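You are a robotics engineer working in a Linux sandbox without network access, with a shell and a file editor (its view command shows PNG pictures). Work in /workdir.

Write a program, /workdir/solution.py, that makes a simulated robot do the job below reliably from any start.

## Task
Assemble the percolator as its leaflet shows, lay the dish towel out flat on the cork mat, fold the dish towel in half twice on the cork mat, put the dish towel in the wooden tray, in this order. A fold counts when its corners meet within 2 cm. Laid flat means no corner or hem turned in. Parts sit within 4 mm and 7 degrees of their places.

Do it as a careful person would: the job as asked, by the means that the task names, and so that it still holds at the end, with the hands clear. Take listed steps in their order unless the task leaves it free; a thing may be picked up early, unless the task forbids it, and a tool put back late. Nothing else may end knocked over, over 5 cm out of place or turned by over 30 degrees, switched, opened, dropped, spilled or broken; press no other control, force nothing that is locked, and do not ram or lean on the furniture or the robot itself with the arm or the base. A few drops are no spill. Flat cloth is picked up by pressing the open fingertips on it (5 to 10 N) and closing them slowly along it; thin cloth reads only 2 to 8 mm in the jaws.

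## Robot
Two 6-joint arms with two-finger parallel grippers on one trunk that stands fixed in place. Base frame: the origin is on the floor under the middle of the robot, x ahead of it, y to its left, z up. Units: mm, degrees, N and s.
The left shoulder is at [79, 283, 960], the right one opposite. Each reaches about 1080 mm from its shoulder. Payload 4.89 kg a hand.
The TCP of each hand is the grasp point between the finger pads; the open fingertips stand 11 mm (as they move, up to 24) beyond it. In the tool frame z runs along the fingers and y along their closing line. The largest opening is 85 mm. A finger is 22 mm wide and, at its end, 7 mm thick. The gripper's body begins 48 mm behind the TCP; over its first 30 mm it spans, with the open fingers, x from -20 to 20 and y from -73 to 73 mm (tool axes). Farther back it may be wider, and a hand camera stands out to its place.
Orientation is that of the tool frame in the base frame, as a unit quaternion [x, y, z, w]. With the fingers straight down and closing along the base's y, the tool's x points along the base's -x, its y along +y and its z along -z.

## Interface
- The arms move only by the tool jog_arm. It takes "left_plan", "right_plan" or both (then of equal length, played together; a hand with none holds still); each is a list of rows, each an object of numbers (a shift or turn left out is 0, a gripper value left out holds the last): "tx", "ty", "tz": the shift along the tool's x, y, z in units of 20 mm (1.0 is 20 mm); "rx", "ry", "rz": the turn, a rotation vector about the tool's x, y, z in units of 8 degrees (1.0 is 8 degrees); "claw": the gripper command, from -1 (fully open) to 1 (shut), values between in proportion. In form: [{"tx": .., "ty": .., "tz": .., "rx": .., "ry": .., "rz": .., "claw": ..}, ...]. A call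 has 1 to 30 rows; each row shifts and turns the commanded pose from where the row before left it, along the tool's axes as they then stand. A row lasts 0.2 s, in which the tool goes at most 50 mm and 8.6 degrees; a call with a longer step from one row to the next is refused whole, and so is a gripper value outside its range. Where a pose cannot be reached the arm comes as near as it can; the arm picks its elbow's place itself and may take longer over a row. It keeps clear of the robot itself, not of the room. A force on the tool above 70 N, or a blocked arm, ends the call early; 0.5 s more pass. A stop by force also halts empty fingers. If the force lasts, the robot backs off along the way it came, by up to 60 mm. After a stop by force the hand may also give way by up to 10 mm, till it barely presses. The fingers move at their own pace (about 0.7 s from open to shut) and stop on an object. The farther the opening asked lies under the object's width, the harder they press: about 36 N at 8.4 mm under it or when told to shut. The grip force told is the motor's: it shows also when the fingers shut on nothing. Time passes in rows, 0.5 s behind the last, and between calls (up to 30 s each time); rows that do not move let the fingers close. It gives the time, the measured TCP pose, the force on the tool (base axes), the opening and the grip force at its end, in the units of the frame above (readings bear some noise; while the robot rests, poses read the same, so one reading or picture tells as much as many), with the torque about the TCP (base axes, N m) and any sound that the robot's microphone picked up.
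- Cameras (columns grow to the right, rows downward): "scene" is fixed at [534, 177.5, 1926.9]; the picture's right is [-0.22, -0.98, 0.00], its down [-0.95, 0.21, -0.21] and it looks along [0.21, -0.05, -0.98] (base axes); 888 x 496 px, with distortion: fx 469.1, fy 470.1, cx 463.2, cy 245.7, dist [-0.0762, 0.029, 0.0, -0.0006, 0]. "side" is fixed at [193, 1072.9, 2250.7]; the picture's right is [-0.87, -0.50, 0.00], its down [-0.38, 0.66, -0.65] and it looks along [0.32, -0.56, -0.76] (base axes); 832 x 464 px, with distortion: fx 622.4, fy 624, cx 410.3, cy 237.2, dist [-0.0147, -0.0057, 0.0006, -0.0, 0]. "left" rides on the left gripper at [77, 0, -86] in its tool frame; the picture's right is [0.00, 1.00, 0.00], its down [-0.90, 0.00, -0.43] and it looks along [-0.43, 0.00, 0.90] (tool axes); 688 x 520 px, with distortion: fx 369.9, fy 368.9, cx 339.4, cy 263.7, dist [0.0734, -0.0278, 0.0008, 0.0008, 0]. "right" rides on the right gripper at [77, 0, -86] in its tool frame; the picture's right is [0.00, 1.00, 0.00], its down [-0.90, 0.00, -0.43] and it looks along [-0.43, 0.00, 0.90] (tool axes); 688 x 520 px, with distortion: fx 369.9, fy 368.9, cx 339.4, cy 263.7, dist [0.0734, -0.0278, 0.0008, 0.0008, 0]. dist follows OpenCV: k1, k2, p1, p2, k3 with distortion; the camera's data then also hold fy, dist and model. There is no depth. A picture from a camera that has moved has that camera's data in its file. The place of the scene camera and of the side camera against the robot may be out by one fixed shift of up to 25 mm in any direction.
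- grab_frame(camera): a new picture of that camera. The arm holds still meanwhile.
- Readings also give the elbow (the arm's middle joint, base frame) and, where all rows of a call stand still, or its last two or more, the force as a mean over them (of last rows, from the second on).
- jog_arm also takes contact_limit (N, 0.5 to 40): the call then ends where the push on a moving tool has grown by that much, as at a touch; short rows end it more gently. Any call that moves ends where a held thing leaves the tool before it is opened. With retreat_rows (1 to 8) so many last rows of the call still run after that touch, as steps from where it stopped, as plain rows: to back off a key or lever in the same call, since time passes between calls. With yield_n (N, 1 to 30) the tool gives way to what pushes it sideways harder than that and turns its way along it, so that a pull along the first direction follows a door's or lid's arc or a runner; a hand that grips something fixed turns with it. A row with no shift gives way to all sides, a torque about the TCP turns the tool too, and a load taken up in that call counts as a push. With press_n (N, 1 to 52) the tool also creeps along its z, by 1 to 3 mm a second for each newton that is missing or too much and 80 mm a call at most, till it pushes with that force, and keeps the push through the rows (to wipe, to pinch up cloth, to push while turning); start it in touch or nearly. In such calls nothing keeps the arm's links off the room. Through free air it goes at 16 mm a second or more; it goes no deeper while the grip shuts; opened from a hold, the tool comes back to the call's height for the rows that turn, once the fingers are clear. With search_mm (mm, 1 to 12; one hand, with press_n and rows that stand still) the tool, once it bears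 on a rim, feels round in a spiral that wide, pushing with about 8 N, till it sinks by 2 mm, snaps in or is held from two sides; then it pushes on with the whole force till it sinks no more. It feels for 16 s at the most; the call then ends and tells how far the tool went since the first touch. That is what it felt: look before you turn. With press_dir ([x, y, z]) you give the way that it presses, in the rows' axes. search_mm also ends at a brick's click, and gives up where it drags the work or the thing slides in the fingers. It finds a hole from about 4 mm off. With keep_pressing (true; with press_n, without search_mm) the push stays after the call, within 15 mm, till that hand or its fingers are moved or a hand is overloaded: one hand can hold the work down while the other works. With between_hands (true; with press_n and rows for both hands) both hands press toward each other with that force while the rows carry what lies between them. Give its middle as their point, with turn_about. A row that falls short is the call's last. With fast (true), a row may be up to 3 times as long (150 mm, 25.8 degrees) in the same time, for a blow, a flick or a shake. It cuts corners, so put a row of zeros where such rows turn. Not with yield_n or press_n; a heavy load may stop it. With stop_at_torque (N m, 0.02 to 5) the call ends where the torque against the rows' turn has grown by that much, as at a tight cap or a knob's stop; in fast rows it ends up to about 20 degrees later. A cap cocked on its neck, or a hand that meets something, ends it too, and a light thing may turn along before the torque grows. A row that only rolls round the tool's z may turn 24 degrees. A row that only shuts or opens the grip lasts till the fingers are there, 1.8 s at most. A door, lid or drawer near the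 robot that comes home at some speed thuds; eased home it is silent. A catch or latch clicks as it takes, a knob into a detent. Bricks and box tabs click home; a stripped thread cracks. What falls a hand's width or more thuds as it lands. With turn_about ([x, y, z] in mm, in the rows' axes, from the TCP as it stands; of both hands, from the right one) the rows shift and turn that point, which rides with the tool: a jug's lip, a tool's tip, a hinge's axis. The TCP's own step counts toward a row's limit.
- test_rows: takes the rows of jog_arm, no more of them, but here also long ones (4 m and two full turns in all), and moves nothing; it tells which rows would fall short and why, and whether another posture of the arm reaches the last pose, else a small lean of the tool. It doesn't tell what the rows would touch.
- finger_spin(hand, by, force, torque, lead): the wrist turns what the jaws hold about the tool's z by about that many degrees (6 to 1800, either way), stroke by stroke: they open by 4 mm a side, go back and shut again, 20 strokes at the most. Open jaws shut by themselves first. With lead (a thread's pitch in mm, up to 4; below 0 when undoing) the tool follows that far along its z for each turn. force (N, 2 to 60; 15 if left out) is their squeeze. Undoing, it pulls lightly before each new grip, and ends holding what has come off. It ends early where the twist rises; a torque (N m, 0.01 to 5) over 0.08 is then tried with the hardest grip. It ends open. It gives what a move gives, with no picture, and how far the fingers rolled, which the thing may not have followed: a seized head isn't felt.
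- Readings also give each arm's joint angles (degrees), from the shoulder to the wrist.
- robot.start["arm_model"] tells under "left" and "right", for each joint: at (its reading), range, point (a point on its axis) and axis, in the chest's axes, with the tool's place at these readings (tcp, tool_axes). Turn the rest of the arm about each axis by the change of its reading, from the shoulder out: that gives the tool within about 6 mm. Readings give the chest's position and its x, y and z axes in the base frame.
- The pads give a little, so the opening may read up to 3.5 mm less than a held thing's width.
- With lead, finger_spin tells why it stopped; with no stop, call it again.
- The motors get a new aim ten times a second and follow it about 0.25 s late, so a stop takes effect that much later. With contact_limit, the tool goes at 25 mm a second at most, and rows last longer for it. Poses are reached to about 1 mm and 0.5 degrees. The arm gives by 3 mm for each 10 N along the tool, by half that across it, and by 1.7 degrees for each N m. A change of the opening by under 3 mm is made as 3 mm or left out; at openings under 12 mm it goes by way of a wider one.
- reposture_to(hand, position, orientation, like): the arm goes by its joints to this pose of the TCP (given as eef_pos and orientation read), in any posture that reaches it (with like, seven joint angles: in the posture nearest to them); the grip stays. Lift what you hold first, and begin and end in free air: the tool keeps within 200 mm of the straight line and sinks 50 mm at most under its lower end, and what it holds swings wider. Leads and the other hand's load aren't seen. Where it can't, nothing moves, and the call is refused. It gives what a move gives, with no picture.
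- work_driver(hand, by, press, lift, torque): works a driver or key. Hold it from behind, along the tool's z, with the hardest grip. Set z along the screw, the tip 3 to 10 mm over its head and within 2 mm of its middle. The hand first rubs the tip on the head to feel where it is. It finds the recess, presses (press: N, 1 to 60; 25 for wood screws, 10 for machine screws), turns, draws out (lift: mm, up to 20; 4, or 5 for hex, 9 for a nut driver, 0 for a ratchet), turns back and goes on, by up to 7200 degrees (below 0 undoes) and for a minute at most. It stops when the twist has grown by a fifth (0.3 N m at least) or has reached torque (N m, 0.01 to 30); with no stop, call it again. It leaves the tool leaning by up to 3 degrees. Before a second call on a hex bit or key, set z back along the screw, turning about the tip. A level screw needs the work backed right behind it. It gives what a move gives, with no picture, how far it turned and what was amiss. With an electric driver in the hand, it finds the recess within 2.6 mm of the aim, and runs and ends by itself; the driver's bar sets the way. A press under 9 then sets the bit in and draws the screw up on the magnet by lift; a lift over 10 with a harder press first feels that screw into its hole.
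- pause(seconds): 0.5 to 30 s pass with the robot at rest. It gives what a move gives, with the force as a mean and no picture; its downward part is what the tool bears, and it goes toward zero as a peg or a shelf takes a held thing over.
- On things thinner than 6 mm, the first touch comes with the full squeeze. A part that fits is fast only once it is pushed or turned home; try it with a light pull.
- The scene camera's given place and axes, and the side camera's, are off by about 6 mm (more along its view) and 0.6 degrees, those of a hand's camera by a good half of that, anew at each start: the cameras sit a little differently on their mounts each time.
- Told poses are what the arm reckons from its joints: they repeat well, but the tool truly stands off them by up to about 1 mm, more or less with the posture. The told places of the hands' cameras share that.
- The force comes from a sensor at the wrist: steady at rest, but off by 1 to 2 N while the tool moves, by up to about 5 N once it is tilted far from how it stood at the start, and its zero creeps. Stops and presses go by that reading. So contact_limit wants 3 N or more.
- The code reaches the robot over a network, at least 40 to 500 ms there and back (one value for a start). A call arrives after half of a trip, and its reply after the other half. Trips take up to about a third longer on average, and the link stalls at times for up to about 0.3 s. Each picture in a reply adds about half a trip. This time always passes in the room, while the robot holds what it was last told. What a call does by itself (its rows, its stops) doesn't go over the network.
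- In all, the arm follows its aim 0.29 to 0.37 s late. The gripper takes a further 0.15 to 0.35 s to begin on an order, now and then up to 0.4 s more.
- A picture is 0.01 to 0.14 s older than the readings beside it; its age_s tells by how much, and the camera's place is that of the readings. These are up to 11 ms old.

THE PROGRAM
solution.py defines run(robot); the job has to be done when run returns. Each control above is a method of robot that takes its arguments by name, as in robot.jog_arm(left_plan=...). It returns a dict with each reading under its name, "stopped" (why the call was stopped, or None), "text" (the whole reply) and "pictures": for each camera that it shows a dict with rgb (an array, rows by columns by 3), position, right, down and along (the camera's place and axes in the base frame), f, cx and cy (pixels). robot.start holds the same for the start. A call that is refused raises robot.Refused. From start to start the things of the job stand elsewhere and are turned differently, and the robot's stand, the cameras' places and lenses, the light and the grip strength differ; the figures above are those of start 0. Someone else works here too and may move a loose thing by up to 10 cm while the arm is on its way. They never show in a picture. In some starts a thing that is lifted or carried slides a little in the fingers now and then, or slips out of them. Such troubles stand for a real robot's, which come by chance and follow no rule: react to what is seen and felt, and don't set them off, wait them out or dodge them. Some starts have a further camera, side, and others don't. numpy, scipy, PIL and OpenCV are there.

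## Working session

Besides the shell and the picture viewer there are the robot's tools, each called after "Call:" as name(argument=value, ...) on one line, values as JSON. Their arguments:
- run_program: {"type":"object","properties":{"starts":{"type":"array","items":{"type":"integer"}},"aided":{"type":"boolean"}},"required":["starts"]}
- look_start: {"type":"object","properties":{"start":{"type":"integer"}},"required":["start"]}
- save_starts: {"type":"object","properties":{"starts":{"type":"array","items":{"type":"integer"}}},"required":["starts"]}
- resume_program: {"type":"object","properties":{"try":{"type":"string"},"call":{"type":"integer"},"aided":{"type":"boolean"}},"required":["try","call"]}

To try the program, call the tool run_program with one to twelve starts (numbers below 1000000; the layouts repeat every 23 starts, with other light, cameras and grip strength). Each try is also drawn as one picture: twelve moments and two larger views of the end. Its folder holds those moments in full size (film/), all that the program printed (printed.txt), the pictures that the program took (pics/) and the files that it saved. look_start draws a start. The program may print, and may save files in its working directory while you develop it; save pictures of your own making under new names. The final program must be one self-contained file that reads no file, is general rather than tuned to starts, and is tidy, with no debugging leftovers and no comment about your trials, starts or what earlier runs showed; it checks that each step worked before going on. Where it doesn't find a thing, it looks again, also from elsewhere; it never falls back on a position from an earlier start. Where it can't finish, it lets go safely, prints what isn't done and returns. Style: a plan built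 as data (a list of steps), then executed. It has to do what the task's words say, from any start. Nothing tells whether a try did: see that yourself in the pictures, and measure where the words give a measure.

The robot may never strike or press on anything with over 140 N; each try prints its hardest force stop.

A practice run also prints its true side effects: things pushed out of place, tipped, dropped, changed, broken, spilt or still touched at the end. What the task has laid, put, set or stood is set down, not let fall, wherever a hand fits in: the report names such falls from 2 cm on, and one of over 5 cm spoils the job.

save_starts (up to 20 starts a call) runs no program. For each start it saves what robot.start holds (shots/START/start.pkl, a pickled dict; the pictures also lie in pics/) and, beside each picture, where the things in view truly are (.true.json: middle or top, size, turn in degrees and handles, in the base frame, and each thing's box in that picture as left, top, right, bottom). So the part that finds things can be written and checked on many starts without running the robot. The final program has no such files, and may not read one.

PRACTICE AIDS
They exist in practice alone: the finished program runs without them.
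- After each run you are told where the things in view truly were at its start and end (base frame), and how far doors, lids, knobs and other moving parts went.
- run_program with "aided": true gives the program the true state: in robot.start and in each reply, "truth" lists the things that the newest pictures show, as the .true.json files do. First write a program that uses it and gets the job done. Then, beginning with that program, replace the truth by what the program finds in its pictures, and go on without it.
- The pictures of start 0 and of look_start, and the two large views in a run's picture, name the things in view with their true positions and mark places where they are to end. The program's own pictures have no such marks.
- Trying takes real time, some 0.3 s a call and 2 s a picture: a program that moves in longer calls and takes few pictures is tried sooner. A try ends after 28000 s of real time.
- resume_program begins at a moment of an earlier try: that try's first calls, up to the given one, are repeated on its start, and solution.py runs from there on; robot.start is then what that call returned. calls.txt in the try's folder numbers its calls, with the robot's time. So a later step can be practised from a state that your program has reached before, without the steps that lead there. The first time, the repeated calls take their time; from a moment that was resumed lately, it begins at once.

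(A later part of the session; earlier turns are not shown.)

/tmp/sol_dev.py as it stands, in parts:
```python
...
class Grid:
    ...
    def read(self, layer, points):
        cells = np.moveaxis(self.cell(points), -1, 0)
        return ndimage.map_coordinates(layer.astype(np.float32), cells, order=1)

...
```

```bash
cd /workdir; cat > sumlog.py <<'E'
import sys,glob,re
for d in sorted(glob.glob(f'runs/{sys.argv[1]}*'),key=lambda s:int(s.split('start')[1])):
    out=[]; last=''
    try: lines=open(d+'/log.txt').read().split('\n')
    except Exception: print(d,'no log'); continue
    for l in lines:
        if l.startswith(' . '): last=l; continue
        w=l.split()
        if l.startswith('STEP'): out.append('\n  '+w[1][:10]+w[2]+':')
        elif l.startswith(('TROUBLE','EXC')): out.append('!'+l[8:70]+'!')
        elif l.startswith('  span'): out.append('s'+w[1])
        elif l.startswith('  hem '): out.append('H('+l.split('merit ')[1]+')')
        elif l.startswith('  variant'): out.append('V('+','.join(w[1:])+')')
        elif l.startswith('TOWEL') and 'no truth' not in l:
            if w[1]=='view': out.append(f'{w[-4]}/{int(float(w[-3]))}'+(f'/d{w[-1]}' if int(w[-1])<200 else ''))
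            elif w[1]=='pinched': out.append('w'+'|'.join(re.findall(r' w([\d.]+)',last)))
            elif int(w[-1])<200 and w[1]!='hanging': out.append(f'{w[1]}:d{w[-1]}')
    print(d.split('/')[1],re.findall(r'r\d+ t\d+',last),' '.join(out))
E
python3 sumlog.py 017
```

```text
017_start2 ['r779 t256'] 
  spread0: 0.19/803 s384 s459 0.58/764 H(0.89 0 press) w4.8|6.0 0.95/757 H(0.98 0 press) w6.4|2.3 0.98/755 
  fold_once0: 0.98/755 w2.9|2.3 
  fold_again0: 0.51/757 V(68,11) w4.4|4.4 hung:d45 laid:d44 
  stow0: 0.27/767/d44 V(64,8) w84.8|2.3 over:d87 laid:d49 stowed:d53
017_start4 ['r1287 t421'] 
  spread0: 0.21/819 s309 s474 0.62/763 H(0.97 45 press) w4.0|5.2 !a move was stopped (stopped in row 5 (right hand): the held th! 
  spread1: 0.54/788 s432 s462 0.6/767 H(0.53 0 air) w6.7|6.7 0.92/770 H(0.92 0 press) w6.3|6.7 0.97/759 H(0.98 0 air) w2.7|7.1 0.96/757 
  fold_once0: 0.96/757 w3.6|4.4 
  fold_again0: 0.52/758 V(68,11) w4.8|4.8 hung:d59 laid:d33 
  stow0: 0.25/772/d33 V(40,6) w85.3|3.1 over:d46 laid:d62 stowed:d72
017_start5 ['r717 t266'] 
  spread0: 0.17/823 s374 s463 0.6/759 H(0.88 0 press) w2.4|0.0 !the fingers shut without cloth! 
  spread1: 0.6/759 H(0.89 0 press) w2.4|0.0 !the fingers shut without cloth! 
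  spread2: 0.59/759 H(0.83 0 press) w4.4|2.0 0.96/755 H(0.95 0 press) w7.5|8.2 0.95/761 H(0.99 0 air) w6.8|7.1 0.96/762 H(0.90 0 air) w4.1|0.0 !the fingers shut without cloth!
017_start7 ['r1829 t518'] 
  spread0: 0.19/817 s349 s453 0.35/781 s425 s480 0.47/773 H(0.72 0 press) w0.0|2.5 !the fingers shut without cloth! 
  spread1: 0.47/777 H(0.49 0 press) w0.0|3.1 !the fingers shut without cloth! 
  spread2: 0.49/776 H(0.77 0 press) w4.3|3.7 0.67/770 H(0.49 0 press) w5.3|3.7 0.69/769 H(0.57 0 air) w3.7|3.1 0.72/764 H(0.63 0 press) w4.3|2.8 0.73/764 s438 s448 0.61/767 H(0.96 0 press) w5.6|2.5 0.96/757 H(0.97 45 press) w1.9|0.9 !a move was stopped (stopped in row 4 (right hand): the held th!
017_start9 ['r2125 t587'] 
  spread0: 0.19/823 s379 s460 0.61/763 H(0.91 0 press) w4.8|5.2 0.95/760 H(0.96 0 press) w2.3|2.3 0.97/757 H(0.99 0 air) w4.8|5.6 0.92/764 H(0.85 0 press) w2.3|2.3 0.97/757 s437 s455 0.6/764 H(0.73 0 press) w1.6|4.8 !the towel would not lie flat! 
  spread1: 0.33/774 s348 s450 0.61/765 H(0.48 45 press) w2.0|4.4 0.94/763 H(0.98 0 air) w2.3|4.8 0.96/757 H(0.71 0 press) w5.2|4.4 0.96/761 H(0.99 0 press) w2.0|5.2 0.95/759 !the hanging corner could not be gripped!
017_start10 ['r672 t202'] 
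  spread0: 0.18/803 s418 s460 0.6/760 H(0.81 0 air) w0.0|3.2 !the fingers shut without cloth! 
  spread1: 0.6/759 H(0.83 0 air) w0.0|3.2 !the fingers shut without cloth! 
  spread2: 0.6/760 H(0.83 0 air) w7.6|2.4 0.75/772 H(0.70 0 press) w6.5|0.0 !the fingers shut without cloth!
017_start11 ['r703 t241'] 
  spread0: 0.2/804 s418 s452 0.58/763 H(0.88 45 press) w2.9|0.0 !the fingers shut without cloth! 
  spread1: 0.58/766 H(0.91 45 press) w1.9|1.6 0.98/757 H(0.99 45 press) w0.0|2.9 !the fingers shut without cloth! 
  spread2: 0.96/756 H(0.96 0 air) w4.5|3.8 0.97/756 H(0.96 0 press) w2.6|2.9 0.97/755 H(1.00 45 press) w2.6|0.0 !the fingers shut without cloth!
017_start12 ['r1565 t430'] 
  spread0: 0.18/821 s354 s457 0.47/772 H(0.49 0 air) w2.3|2.3 0.7/773 H(0.41 0 press) w3.5|3.1 0.7/775 H(0.32 0 press) w2.0|2.3 0.75/775 H(0.49 0 press) w1.6|2.3 0.91/772 s424 s458 0.62/776 H(0.93 0 press) w2.3|2.3 !the towel would not lie flat! 
  spread1: 0.97/756 
  fold_once0: 0.97/756 w3.5|2.0 
  fold_again0: 0.51/760 V(52,14) w3.9|4.3 hung:d25 laid:d42 
  stow0: 0.26/771/d43 V(50,8) w85.0|4.3 over:d34 laid:d44 stowed:d44
017_start13 ['r2233 t619'] 
  spread0: 0.21/814 s404 s467 0.63/759 H(0.88 0 air) w6.5|2.5 0.96/757 H(0.99 45 press) w0.0|2.8 !the fingers shut without cloth! 
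  spread1: 0.96/760 H(0.92 45 press) w1.9|1.2 0.95/762 H(0.99 0 press) w4.3|4.3 0.97/759 H(0.90 0 air) w4.3|1.6 0.81/779 H(0.83 45 press) w0.9|1.9 !a move was stopped (stopped in row 10 (left hand): the held th! 
  spread2: 0.55/794 s420 s449 0.56/767 H(0.33 0 press) w4.3|4.7 0.95/769 H(0.76 0 air) w4.0|4.7 0.92/772 H(0.97 0 air) w2.5|2.5 0.96/758 H(0.79 0 press) w2.5|2.5 0.96/765 s436 s463 0.57/764 s453 s467 !the towel would not lie flat!
017_start14 ['r820 t261'] 
  spread0: 0.17/821 s370 s466 0.59/773 H(0.64 0 press) w4.5|2.5 0.88/772 H(0.67 0 press) w2.8|3.2 0.89/768 H(0.57 0 press) w4.5|2.8 0.89/769 H(0.53 45 press) w0.0|3.2 !the fingers shut without cloth! 
  spread1: 0.9/767 H(0.47 45 press) w0.0|4.0 !the fingers shut without cloth! 
  spread2: 0.9/768 H(0.68 0 press) w0.0|3.2 !the fingers shut without cloth!
```

```bash
cd /workdir && ls && ls p && wc -l p/* && cat mk.sh && cat p/00_head.py p/01_note.py p/10_shot.py
```

```text
dev.py
dev_run_towel.py
lg.sh
mk.sh
mock.py
mont_runs.py
montage.py
mp.py
ov.py
p
pics
runs
shots
show_truth.py
solution.py
src
start0
sumlog.py
t_flat.py
t_tip.py
tools.py
v
00_head.py
01_note.py
10_shot.py
20_towel_sight.py
30_arms.py
40_table.py
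50_towel.py
   69 p/00_head.py
   29 p/01_note.py
  246 p/10_shot.py
  163 p/20_towel_sight.py
  149 p/30_arms.py
   70 p/40_table.py
  366 p/50_towel.py
 1092 total
#!/bin/bash
cd /workdir; cat p/*.py $1 > solution.py; python3 -m pyflakes solution.py 2>/dev/null; python3 -c "import ast;ast.parse(open('solution.py').read())"; wc -l solution.py
"""Assembles the percolator, then spreads the dish towel, folds it twice and puts it in the tray.

All lengths are in mm and all angles in degrees, in the robot's base frame.
"""
from dataclasses import dataclass
from itertools import combinations, permutations

import cv2
import numpy as np
from scipy import ndimage
from scipy.optimize import least_squares
from scipy.spatial.transform import Rotation

SIDE = {"left": 1, "right": -1}
OTHER = {"left": "right", "right": "left"}
UP = np.array([0.0, 0.0, 1.0])


class Trouble(Exception):
    """A step did not come out as it should."""


# ---------------------------------------------------------------- geometry

def unit(v):
    v = np.asarray(v, float)
    return v / np.linalg.norm(v)


def heading(angle):
    """The level unit vector at this angle from the base's x."""
    return np.array([np.cos(np.radians(angle)), np.sin(np.radians(angle)), 0.0])


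def angle_of(v):
    return float(np.degrees(np.arctan2(v[1], v[0])))


def wrap(angle, period=360):
    return (angle + period / 2) % period - period / 2


def at(point, z):
    return np.array([point[0], point[1], z], float)


def gap(a, b):
    """The distance of two points as seen from above."""
    return float(np.hypot(a[0] - b[0], a[1] - b[1]))


def turn(axis, angle):
    return Rotation.from_rotvec(unit(axis) * angle, degrees=True).as_matrix()


def down(yaw=0.0):
    """Fingers straight down; at yaw 0 they close along y and the camera is on the robot's side."""
    return turn(UP, yaw) @ np.diag([-1.0, 1.0, -1.0])


def lean(frame, toward, angle):
    """The tool frame tipped so that the wrist moves toward this bearing."""
    return turn(np.cross(UP, heading(toward)), angle) @ frame


def ahead(yaw, tilt):
    """Fingers raised by tilt from straight down toward the bearing yaw, the camera under them."""
    return lean(down(yaw), yaw + 180, tilt)



def note(*a):
    import sys
    if 'dev' in sys.modules: print(*a)
    else:
        with np.printoptions(precision=1, suppress=True, linewidth=250), open('log.txt', 'a') as f: print(*a, file=f)


def note_state(arms):
    import time, inspect
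    L = arms.state
    who = [f.function for f in inspect.stack(0)[2:5] if f.function not in ('move', 'jog')][0]
    note(' .', who, 'r%.0f' % (time.time() - note_state.t0), 't%.0f' % L['time_s'], (L['stopped'] or '')[:70],
         *[f"{h[0]}{np.round(L[h+'_eef_pos']).astype(int).tolist()} w{L[h+'_width']}".replace(', ', ',') for h in SIDE])
import time as _t
note_state.t0 = _t.time()


def note_towel(arms, tag):
    for t in arms.state.get('truth', []):
        if t['name'] == 'dish towel':
            C = np.array(t['own_corners']); far = max(np.linalg.norm(a - b) for a in C for b in C)
            note('TOWEL', tag, str(C.astype(int).tolist()).replace(', ', ','), t['lies_open'], t['top_z'], 'spread %.0f' % far)
            return C
    note('TOWEL', tag, 'no truth')

import random
RND = random.SystemRandom()

# ---------------------------------------------------------------- pictures

CAMERA_PLACE = np.array([77.0, 0.0, -86.0])
CAMERA_AXIS = np.array([-0.431, 0.0, 0.902])
CAMERA_FRAME = np.stack([[0.0, 1.0, 0.0], np.cross(CAMERA_AXIS, [0, 1, 0]), CAMERA_AXIS], axis=1)


def viewpoint(target, frame, distance):
    """The tool pose that has the target in the middle of the hand camera's picture."""
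    return np.asarray(target, float) - frame @ (CAMERA_PLACE + distance * CAMERA_AXIS), frame


class Grid:
    """A level raster about a middle: rows run along x, columns along y."""

    def __init__(self, middle, half_x, half_y, step):
        self.step = step
        self.origin = np.array([middle[0] - half_x, middle[1] - half_y], float)
        self.shape = (int(2 * half_x / step) + 1, int(2 * half_y / step) + 1)
        self.xy = self.place(np.stack(np.indices(self.shape), axis=-1))

    def place(self, cell):
        return self.origin + np.asarray(cell, float) * self.step

    def cell(self, point):
        return (np.asarray(point, float)[..., :2] - self.origin) / self.step

    def points(self, z):
        return np.dstack([self.xy, np.full(self.shape, float(z))])

    def read(self, layer, points):
        cells = np.moveaxis(self.cell(points), -1, 0)
        return ndimage.map_coordinates(layer.astype(np.float32), cells, order=1)

    def disc(self, radius):
        size = 2 * max(1, int(round(radius / self.step))) + 1
        return cv2.getStructuringElement(cv2.MORPH_ELLIPSE, (size, size))


class Shot:
    """A hand camera's picture; mount is that camera's measured turn (degrees) and shift (mm)."""

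    def __init__(self, picture, hand, opening, mount):
        self.hand, self.mount = hand, mount
        self.rgb = np.asarray(picture["rgb"], np.float32)
        self.told_place = np.array(picture["position"], float)
        axes = np.stack([picture[name] for name in ("right", "down", "along")], axis=1)
        self.told_frame = Rotation.from_matrix(axes).as_matrix()
        self.focal = np.array([picture["f"], picture.get("fy", picture["f"])], float)
        self.middle = np.array([picture["cx"], picture["cy"]], float)
        self.distortion = np.array(picture.get("dist", np.zeros(5)), float)
        self.tool_frame = self.told_frame @ CAMERA_FRAME.T
        self.tool_place = self.told_place - self.tool_frame @ CAMERA_PLACE
        self.free = self.clear_of_fingers(opening)

    def pose(self, mount=None):
        mount = self.mount if mount is None else mount
        frame = self.told_frame @ Rotation.from_rotvec(mount[:3], degrees=True).as_matrix()
        return self.told_place + self.told_frame @ mount[3:], frame

    def project(self, points):
        place, frame = self.pose()
        local = (np.asarray(points, float) - place) @ frame
        depth = np.maximum(local[..., 2], 1e-3)
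        x, y = np.clip(local[..., 0] / depth, -1.5, 1.5), np.clip(local[..., 1] / depth, -1.5, 1.5)
        k1, k2, p1, p2, k3 = self.distortion
        r = x * x + y * y
        radial = 1 + r * (k1 + r * (k2 + r * k3))
        bent = np.stack([x * radial + 2 * p1 * x * y + p2 * (r + 2 * x * x),
                         y * radial + 2 * p2 * x * y + p1 * (r + 2 * y * y)], axis=-1)
        return self.middle + self.focal * bent

    def rays(self, pixels):
        """The base-frame directions in which these pixels (column, row) look."""
        bent = (np.asarray(pixels, float).reshape(-1, 1, 2) - self.middle) / self.focal
        flat = cv2.undistortPoints(bent, np.eye(3), self.distortion).reshape(-1, 2)
        rays = np.column_stack([flat, np.ones(len(flat))]) @ self.pose()[1].T
        return rays / np.linalg.norm(rays, axis=1, keepdims=True)

    def clear_of_fingers(self, opening):
        """Marks the pixels that the hand's own fingers leave free."""
        free = np.ones(self.rgb.shape[:2], np.uint8)
        inner, tip = opening / 2 - 3, 28 - 13 * (opening / 85) ** 2
        for sign in (1, -1):
            for corners in ([(inner, tip), (inner + 16, tip), (inner + 23, -22), (inner, -22)],
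                            [(inner, -20), (inner + 31, -20), (66, -70), (inner / 3, -70)]):
                box = np.array([[x, sign * y, z] for y, z in corners for x in (-15, 15)])
                pixels = self.project(self.tool_place + box @ self.tool_frame.T)
                cv2.fillConvexPoly(free, cv2.convexHull(pixels.astype(np.int32)), 0)
        return free

    def sample(self, points):
        """The colours at a 2D array of points, and which of them are in view."""
        pixels = self.project(points).astype(np.float32)
        colours = cv2.remap(self.rgb, pixels, None, cv2.INTER_LINEAR)
        return colours, cv2.remap(self.free, pixels, None, cv2.INTER_NEAREST) > 0


def tints(colours):
    """Log red/green and log green/blue: shade cancels out and a colour cast only shifts them."""
    logs = np.log(colours + 6)
    return logs[..., 0] - logs[..., 1], logs[..., 1] - logs[..., 2]


def cork_tints(shot):
    """The tints of the brown surfaces in a picture, to which all colours are referred."""
    red, yellow = tints(cv2.blur(shot.rgb, (5, 5)))
    brown = (shot.free > 0) & (yellow > 0.4) & (red > 0.12) & (red < 0.7)
    if brown.sum() < 1500:
        return 0.37, 0.61
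    return float(np.median(red[brown])), float(np.median(yellow[brown]))


class Layers:
    """A picture as seen from straight above, true to scale at one height."""

    def __init__(self, shot, grid, z):
        self.colours, self.seen = shot.sample(grid.points(z))
        red, yellow = tints(cv2.GaussianBlur(self.colours, (0, 0), 0.9 / grid.step))
        cork_red, cork_yellow = cork_tints(shot)
        self.red, self.yellow = red - cork_red, yellow - cork_yellow
        self.brown = self.seen & (self.yellow > -0.22) & (np.abs(self.red) < 0.28)
        self.green = self.seen & (self.red < -0.36) & (self.yellow > -0.55)
        self.grey = np.log(self.colours.mean(axis=2) + 6)


def mosaic(shots, grid, z):
    """Layers of several pictures joined: each place is taken from the steepest view of it."""
    views = [Layers(shot, grid, z) for shot in shots]
    offs = []
    for shot, view in zip(shots, views):
        inside = cv2.erode(view.seen.astype(np.uint8), grid.disc(3)) > 0
        place = shot.pose()[0]
        offs.append(np.where(inside, np.linalg.norm(grid.xy - place[:2], axis=2) / (place[2] - z), np.inf))
    best, joined = np.argmin(offs, axis=0), views[0]
    for name in ("red", "yellow", "brown", "green", "grey"):
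        setattr(joined, name, np.choose(best, [getattr(view, name) for view in views]))
    joined.seen = np.isfinite(np.min(offs, axis=0))
    for mask in (joined.brown, joined.green):
        mask &= joined.seen
    return joined


def peak(score):
    """The place of a score map's maximum, to a fraction of a cell; None if it lies on the border."""
    i, j = np.unravel_index(np.argmax(score), score.shape)
    if i in (0, score.shape[0] - 1) or j in (0, score.shape[1] - 1):
        return None
    lines = (score[i - 1:i + 2, j], score[i, j - 1:j + 2])
    return np.array([i, j]) + [0.5 * (a - c) / min(a - 2 * b + c, -1e-9) for a, b, c in lines]


# ---------------------------------------------------------------- camera calibration

def grain(shot, grid, z):
    """The cork's grain from above, and where the picture shows cork."""
    view = Layers(shot, grid, z)
    fine, coarse = (cv2.GaussianBlur(view.grey, (0, 0), s / grid.step) for s in (max(1.0, grid.step), 6))
    return fine - coarse, cv2.erode(view.brown.astype(np.uint8), grid.disc(6)) > 0


def cork_height(first, second, middle):
    """How well the cork's grain agrees in two pictures of one camera at best, and at which height."""
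    grid = Grid(middle, 300, 420, 2.0)
    best = (0.0, 0.0)
    for z in np.arange(620.0, 880.0, 5.0):
        (a, a_ok), (b, b_ok) = grain(first, grid, z), grain(second, grid, z)
        both = a_ok & b_ok
        if both.sum() > 3000:
            best = max(best, (float(np.corrcoef(a[both], b[both])[0, 1]), z))
    return best


def match_grain(shots, grid, z, reach):
    """Places on the cork that two pictures share, as (picture, picture, ray, ray) in camera axes."""
    half, search = int(20 / grid.step), int(reach / grid.step)
    views = [grain(shot, grid, z) for shot in shots]
    whole = [cv2.erode(ok.astype(np.uint8), np.ones((2 * half + 1,) * 2, np.uint8)) > 0 for _, ok in views]
    matches = []
    for a, b in combinations(range(len(shots)), 2):
        found = []
        for i in range(half + search, grid.shape[0] - half - search, 2 * half):
            for j in range(half + search, grid.shape[1] - half - search, 2 * half):
                if whole[a][i, j] and whole[b][i, j]:
                    patch = views[a][0][i - half:i + half + 1, j - half:j + half + 1]
                    wide = half + search
                    area = views[b][0][i - wide:i + wide + 1, j - wide:j + wide + 1]
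                    score = cv2.matchTemplate(area, patch, cv2.TM_CCOEFF_NORMED)
                    place = peak(score)
                    if place is not None and score.max() > 0.65:
                        found.append([grid.place([i, j]), grid.place(np.add([i, j], place - search))])
        if len(found) >= 4:
            ends = np.concatenate([found, np.full((len(found), 2, 1), z)], axis=2)
            rays = [(ends[:, k] - shots[n].pose()[0]) @ shots[n].pose()[1] for k, n in enumerate((a, b))]
            matches.append((shots[a], shots[b], *rays))
    return matches


def calibrate(shots, mounts, middle, z):
    """Fits both hand cameras' mounts (in place) and the mat's height to the cork's grain."""
    grid = Grid(middle, 230, 310, 0.8)

    def on_cork(shot, rays, values):
        place, frame = shot.pose(values[:6] if shot.hand == "left" else values[6:12])
        rays = rays @ frame.T
        return place[:2] + rays[:, :2] * (values[12] - place[2]) / rays[:, 2:]

    def misfit(values, matches):
        apart = [(on_cork(a, rays_a, values) - on_cork(b, rays_b, values)).ravel()
                 for a, b, rays_a, rays_b in matches]
        return np.concatenate(apart + [values[:12] / np.tile([0.5] * 3 + [4.0] * 3, 2)])

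    for reach in (16, 4):
        matches = match_grain(shots, grid, z, reach)
        if sum(len(match[2]) for match in matches) < 40:
            raise Trouble("the hand cameras could not be calibrated on the cork")
        start = np.concatenate([mounts["left"], mounts["right"], [z]])
        fit = least_squares(misfit, start, args=(matches,), loss="soft_l1", f_scale=0.7)
        mounts["left"][:], mounts["right"][:], z = fit.x[:6], fit.x[6:12], float(fit.x[12])
        note("calibrate", fit.x.round(2), len(fit.fun) // 2, np.percentile(np.abs(fit.fun), [50, 90]).round(2))
    return z


# ---------------------------------------------------------------- mat and tray

def find_rectangle(view, grid, size, inside, outside):
    """The middle and bearing at which a rectangle has 'inside' within its edges and 'outside' round them."""
    evidence = (inside.astype(np.float32) - outside.astype(np.float32))
    reach = int((np.hypot(*size) / 2 + 16) / grid.step)
    padded = cv2.copyMakeBorder(evidence, reach, reach, reach, reach, cv2.BORDER_CONSTANT, value=0)
    offsets = (np.stack(np.indices((2 * reach + 1,) * 2), axis=-1) - reach) * grid.step

    def best_at(angle):
        beyond = np.maximum(np.abs(offsets @ heading(angle)[:2]) - size[0] / 2,
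                            np.abs(offsets @ heading(angle + 90)[:2]) - size[1] / 2)
        template = np.clip(-beyond / grid.step, -1, 1) * (np.abs(beyond) < 12)
        score = cv2.matchTemplate(padded, template.astype(np.float32), cv2.TM_CCORR)
        place = peak(score)
        if place is None:
            return 0.0, None, angle
        return score.max() / np.abs(template).sum(), grid.place(place), angle

    coarse = max((best_at(angle) for angle in np.arange(-45, 46, 3.0)), key=lambda found: found[0])
    return max((best_at(coarse[2] + more) for more in np.arange(-2, 2.1, 0.5)), key=lambda found: found[0])
```

```bash
cd /workdir && cat p/20_towel_sight.py p/30_arms.py
```

```text
@dataclass
class Rectangle:
    """Something oblong that lies level; length is measured along the bearing."""
    middle: np.ndarray
    bearing: float
    length: float
    width: float

    def beyond(self, points):
        """How far points lie outside the edges (negative inside)."""
        offsets = np.asarray(points, float)[..., :2] - self.middle[:2]
        return np.maximum(np.abs(offsets @ heading(self.bearing)[:2]) - self.length / 2,
                          np.abs(offsets @ heading(self.bearing + 90)[:2]) - self.width / 2)

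    def corners(self):
        along, across = heading(self.bearing)[:2] * self.length / 2, heading(self.bearing + 90)[:2] * self.width / 2
        return self.middle[:2] + np.array([along + across, across - along, -along - across, along - across])


# ---------------------------------------------------------------- seeing the towel

TOWEL_LENGTH, TOWEL_WIDTH = 414.0, 293.0


def largest_patch(mask):
    count, labels, stats, _ = cv2.connectedComponentsWithStats(mask.astype(np.uint8))
    if count < 2:
        return np.zeros(mask.shape, bool)
    return labels == 1 + np.argmax(stats[1:, cv2.CC_STAT_AREA])


def border(mask):
    """The outer border of a mask's one patch, as (row, column) pairs."""
    lines, _ = cv2.findContours(mask.astype(np.uint8), cv2.RETR_EXTERNAL, cv2.CHAIN_APPROX_NONE)
    return max(lines, key=len)[:, 0, ::-1]


@dataclass
class Tip:
    """A jutting corner of the outline: its place, the bearing that halves it and its angle."""
    place: np.ndarray
    inward: float
    angle: float


@dataclass
class Hem:
    """A long hem that lies uncovered: its tips, the way out of the cloth and how clean it looks."""
    tips: tuple
    outward: np.ndarray
    merit: float


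class LyingTowel:
    """The towel as the hand cameras see it from above."""

    def __init__(self, shots, middle, z, half=(290, 400)):
        self.grid = grid = Grid(middle, *half, 1.0)
        view = mosaic(shots, grid, z)
        red = cv2.morphologyEx((view.seen & (view.red > 0.4)).astype(np.uint8), cv2.MORPH_OPEN, grid.disc(1))
        cloth = view.seen & (view.red > -0.3) & ((view.yellow < -0.2) | (view.red > 0.45))
        cloth &= cv2.dilate(red, grid.disc(13)) > 0
        cloth = cv2.morphologyEx(cloth.astype(np.uint8), cv2.MORPH_OPEN, grid.disc(1))
        self.mask = ndimage.binary_fill_holes(largest_patch(cloth))
        self.area = float(self.mask.sum())
        if self.area < 4000:
            raise Trouble("the towel is not in view")
        self.outline = grid.place(border(self.mask))
        self.middle = grid.xy[self.mask].mean(axis=0)
        self.depth = ndimage.distance_transform_edt(self.mask)
        self.whole = bool(view.seen[cv2.dilate(self.mask.astype(np.uint8), grid.disc(4)) > 0].all())
        slope = sum(part * ndimage.gaussian_filter(view.red, 1.5, order=order)
                    for part, order in ((1, (1, 0)), (1j, (0, 1))))
        strength = np.abs(slope) ** 2 * (self.depth > 5)
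        weave = strength * np.exp(4j * np.angle(slope))
        self.weave = np.angle(ndimage.gaussian_filter(weave, 12))

    def depth_at(self, points):
        """How far inside the outline these points lie (0 outside)."""
        return self.grid.read(self.depth, points)

    def tips(self):
        line, count = self.outline, len(self.outline)
        back, ahead_of = (np.roll(line, shift, axis=0) - line for shift in (28, -28))
        back, ahead_of = (np.arctan2(v[:, 1], v[:, 0]) for v in (back, ahead_of))
        opening = np.abs(wrap(np.degrees(ahead_of - back)))
        halving = np.degrees(np.angle(np.exp(1j * back) + np.exp(1j * ahead_of)))
        sharpest = ndimage.minimum_filter1d(opening + 1e-6 * np.arange(count), 41, mode="wrap")
        found = np.nonzero((opening + 1e-6 * np.arange(count) == sharpest) & (opening < 140))[0]
        return [Tip(line[k], halving[k], opening[k]) for k in found
                if self.depth_at([line[k] + 10 * heading(halving[k])[:2]])[0] > 0.5]

    def hems(self):
        """Long hems, the cleanest first: between two corners, with the stripes running along them."""
        found = []
        for tips in permutations(self.tips(), 2):
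            a, b = (tip.place for tip in tips)
            length = gap(a, b)
            if not TOWEL_LENGTH - 70 < length < TOWEL_LENGTH + 18:
                continue
            bearing = angle_of(b - a)
            outward = heading(bearing + 90)[:2]
            line = a + np.linspace(0.12, 0.88, 20)[:, None] * (b - a)

            def along_stripes(points):
                fit = self.grid.read(np.cos(self.weave - 4 * np.radians(bearing)), points)
                return float(np.mean(np.maximum(fit, 0) ** 2 * (self.depth_at(points) > 0)))

            merit = along_stripes(line - 25 * outward) - 0.7 * along_stripes(line + 22 * outward)
            merit -= max(0, TOWEL_LENGTH - 15 - length) / 200
            merit -= sum(max(0, abs(tip.angle - 90) - 12) for tip in tips) / 300
            found.append(Hem(tips, outward, merit))
        return sorted(found, key=lambda hem: -hem.merit)

    def rectangle(self):
        """The rectangle that fits the outline best, its bearing along the longer sides."""
        middle, size, bearing = cv2.minAreaRect(self.outline.astype(np.float32))
        fit = least_squares(lambda v: Rectangle(v[:2], *v[2:]).beyond(self.outline), [*middle, bearing, *size],
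                            loss="soft_l1", f_scale=2)
        bearing, length, width = fit.x[2:] + [0, 1, 1]
        if length < width:
            bearing, length, width = bearing + 90, width, length
        return Rectangle(fit.x[:2], wrap(bearing, 180), length, width)

    def flaw(self, shape):
        """How far the outline strays from a rectangle, at its worst side or corner."""
        missing = max(np.linalg.norm(self.outline - corner, axis=1).min() for corner in shape.corners())
        return float(max(missing, np.abs(shape.beyond(self.outline)).max()))


def hanging_tip(shot, near):
    """The ray to the lowest point of the towel, which hangs about the upright line through 'near'."""
    red, yellow = tints(cv2.GaussianBlur(shot.rgb, (0, 0), 1.0))
    pale = (shot.free > 0) & (shot.rgb.min(axis=2) > 70) & (np.abs(red - yellow) < 0.2)
    cast_red, cast_yellow = (np.median(t[pale]) if pale.sum() > 2000 else 0.1 for t in (red, yellow))
    red, yellow = red - cast_red, yellow - cast_yellow
    green = cv2.GaussianBlur(shot.rgb[..., 1], (0, 0), 0.7)
    sliver = green < 0.8 * cv2.morphologyEx(green, cv2.MORPH_CLOSE, np.ones((1, 45)))
    sure = largest_patch(cv2.morphologyEx(((shot.free > 0) & (red > 0.3) & (red - yellow > 0.4)).astype(np.uint8),
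                                          cv2.MORPH_CLOSE, np.ones((15, 15))))
    cloth = ((red > 0.17) & (red - yellow > 0.15)) | (sliver & (red > 0.02) & (red - yellow > -0.06))
    cloth &= ndimage.distance_transform_edt(~sure) < 120
    cloth = cv2.morphologyEx(((cloth | sure) & (shot.free > 0)).astype(np.uint8), cv2.MORPH_CLOSE, np.ones((5, 5)))
    cloth = largest_patch(cloth)
    if cloth.sum() < 400:
        return None
    pixels = border(cloth)[:, ::-1]
    place, rays = shot.pose()[0], shot.rays(pixels)
    toward = at(np.asarray(near) - place, 0)
    heights = rays[:, 2] / np.maximum(rays @ unit(toward), 0.1)
    lowest = int(np.argmin(heights))
    column, row = pixels[lowest]
    cut_off = cv2.erode(shot.free, np.ones((9, 9)), borderValue=0)[row, column] == 0
    return None if cut_off else (place, rays[lowest])


def meeting_point(rays):
    """The point nearest to several rays, and its largest distance from one of them."""
    across = [np.eye(3) - np.outer(way, way) for _, way in rays]
    point = np.linalg.solve(sum(across), sum(m @ place for m, (place, _) in zip(across, rays)))
    return point, max(np.linalg.norm(m @ (point - place)) for m, (place, _) in zip(across, rays))


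# ---------------------------------------------------------------- the arms

SHOULDER = {hand: np.array([60.0, 420.0 * side, 960.0]) for hand, side in SIDE.items()}
FINGERTIP = 23.0
FULL_OPENING = 85.0
LONGEST_STRETCH = 804.0


def arm_plane(hand, place, frame):
    """The bearing of the arm's plane for a tool pose, and how far the arm stretches in that plane."""
    wrist = place - 242 * frame[:, 2] - SHOULDER[hand]
    bearing = angle_of(wrist) + SIDE[hand] * np.degrees(np.arcsin(min(1.0, 133.5 / np.hypot(*wrist[:2]))))
    across = heading(bearing + 90)
    forearm_end = wrist - 100 * unit(np.cross(frame[:, 2], across))
    return bearing, float(np.linalg.norm(forearm_end - across * (forearm_end @ across)))


def within_reach(hand, place, frame):
    """The frame, tipped toward the shoulder as little as the arm's length asks."""
    toward = angle_of(SHOULDER[hand] - place + 242 * frame[:, 2])
    for angle in range(46):
        tipped = lean(frame, toward, angle)
        if arm_plane(hand, place, tipped)[1] <= LONGEST_STRETCH:
            return tipped
    raise Trouble(f"the {hand} hand cannot reach {np.round(place)}")


def by_fingertips(point, frame):
    """The tool pose that has the shut fingers' tips at this point."""
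    return point - FINGERTIP * frame[:, 2], frame


def pose_values(hand, place, frame):
    """A pose as place, lean and yaw, the yaw counted so that the wrist never rolls through its stop."""
    axis = np.cross(frame[:, 2], UP)
    swing = axis * np.arctan2(np.linalg.norm(axis), -frame[2, 2]) / max(np.linalg.norm(axis), 1e-9)
    yaw = angle_of(-Rotation.from_rotvec(-swing).apply(frame[:, 0]))
    bearing = arm_plane(hand, place, frame)[0]
    return [*place, *swing, bearing + wrap(yaw - bearing)]


def poses_along(keys, marks):
    """The places and turns at these fractional indices into a list of pose values."""
    values = np.stack([np.interp(marks, np.arange(len(keys)), column) for column in np.transpose(keys)], axis=1)
    yaws = Rotation.from_rotvec(np.outer(np.radians(values[:, 6]), UP))
    return values[:, :3], Rotation.from_rotvec(values[:, 3:6]) * yaws * Rotation.from_matrix(down())


def steps_along(keys, marks):
    """The shifts and turns from each mark to the next, in the tool's axes."""
    places, turns = poses_along(keys, marks)
    back = turns[:-1].inv()
    return back.apply(np.diff(places, axis=0)), (back * turns[1:]).as_rotvec(degrees=True)


def claw(opening):
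    return float(np.clip(1 - 2 * opening / FULL_OPENING, -1, 1))


class Arms:
    """Both arms, moved by poses in the base frame."""

    def __init__(self, robot):
        self.robot, self.state = robot, robot.start
        self.mounts = {hand: np.zeros(6) for hand in SIDE}

    def place(self, hand):
        return np.array(self.state[hand + "_eef_pos"], float)

    def frame(self, hand):
        return Rotation.from_quat(self.state[hand + "_orientation"]).as_matrix()

    def opening(self, hand):
        return float(self.state[hand + "_width"])

    def shifted(self, hand, shift):
        return self.place(hand) + shift, self.frame(hand)

    def look(self, hand):
        picture = self.robot.grab_frame(camera=hand)["pictures"][hand]
        return Shot(picture, hand, self.opening(hand), self.mounts[hand])

    def jog(self, rows, **options):
        """Plays rows for one hand or both; tells whether the robot cut the call short."""
        try:
            self.state = self.robot.jog_arm(**{hand + "_plan": plan for hand, plan in rows.items()}, **options)
        except self.robot.Refused as refusal:
            raise Trouble(f"a move was refused ({refusal})")
        note_state(self)
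        return bool(self.state["stopped"])

    def move(self, ways, pace=45.0, ramp=1, rest=0, opening=None, contact=None):
        """Takes each hand through its pose or list of poses, at pace mm a row.

        ramp rows ease the start and the end, and rest rows let things settle. With contact (N)
        the move ends at a touch, and the result tells whether it did.
        """
        keys = {}
        for hand, way in ways.items():
            poses = [(place, within_reach(hand, place, frame)) for place, frame in (way if isinstance(way, list) else [way])]
            keys[hand] = [pose_values(hand, *pose) for pose in [self.shifted(hand, 0)] + poses]
        legs = len(next(iter(keys.values()))) - 1
        fine = np.linspace(0, legs, 20 * legs + 1)
        costs = [np.linalg.norm(part, axis=1) / limit for values in keys.values()
                 for part, limit in zip(steps_along(values, fine), (pace, 8.2))]
        spent = np.concatenate([[0], np.cumsum(np.max(costs, axis=0) + 1e-6)])
        speeds = np.convolve(np.ones(int(np.ceil(spent[-1]))), np.ones(ramp))
        marks = np.interp(np.concatenate([[0], np.cumsum(speeds)]) / speeds.sum() * spent[-1], spent, fine)
        rows = {}
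        for hand, values in keys.items():
            shifts, turns = steps_along(values, marks)
            numbers = np.vstack([np.hstack([shifts / 20, turns / 8]), np.zeros((rest, 6))])
            rows[hand] = [dict(zip(("tx", "ty", "tz", "rx", "ry", "rz"), row)) for row in numbers.tolist()]
            if opening is not None:
                rows[hand][0]["claw"] = claw(opening)
        options = {} if contact is None else {"contact_limit": contact}
        for first in range(0, len(marks) - 1 + rest, 30):
            if self.jog({hand: plan[first:first + 30] for hand, plan in rows.items()}, **options):
                if contact is None:
                    raise Trouble(f"a move was stopped ({self.state['stopped']})")
                return True
        for hand, values in keys.items():
            if np.linalg.norm(self.place(hand) - values[-1][:3]) > 25:
                raise Trouble(f"the {hand} hand fell short of {np.round(values[-1][:3])}")
        return False

    def grip(self, hands, opening):
        self.jog({hand: [{"claw": claw(opening)}] for hand in hands})

    def pinch(self, hands, force=8):
        """Presses the open fingertips on cloth and shuts them slowly along it."""
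        for _ in range(4):
            opening = max(13.0, *(self.opening(hand) for hand in hands))
            stages = [*np.linspace(opening, 13, int(opening / 6))[1:], 0, 0, 0, 0]
            rows = [{"tx": 0.0}] + [{"claw": claw(stage), "tx": 0.002 * (-1) ** k} for k, stage in enumerate(stages)]
            if not self.jog({hand: rows for hand in hands}, press_n=force):
                return

    def smooth_open(self, ways, opening, force=4):
        """Opens the fingers slowly on the cloth, each hand drifting along its way by half that opening."""
        stages = np.linspace(13, opening, int(opening / 6))
        rows = {}
        for hand, way in ways.items():
            shifts = np.outer(np.diff(stages, prepend=2) / 2 / 20, way @ self.frame(hand))
            rows[hand] = [{"claw": claw(stage), **dict(zip(("tx", "ty", "tz"), shift))}
                          for stage, shift in zip(stages, shifts.tolist())] + [{"tx": 0.0}]
        self.jog(rows, **({"press_n": force} if force else {}))
```

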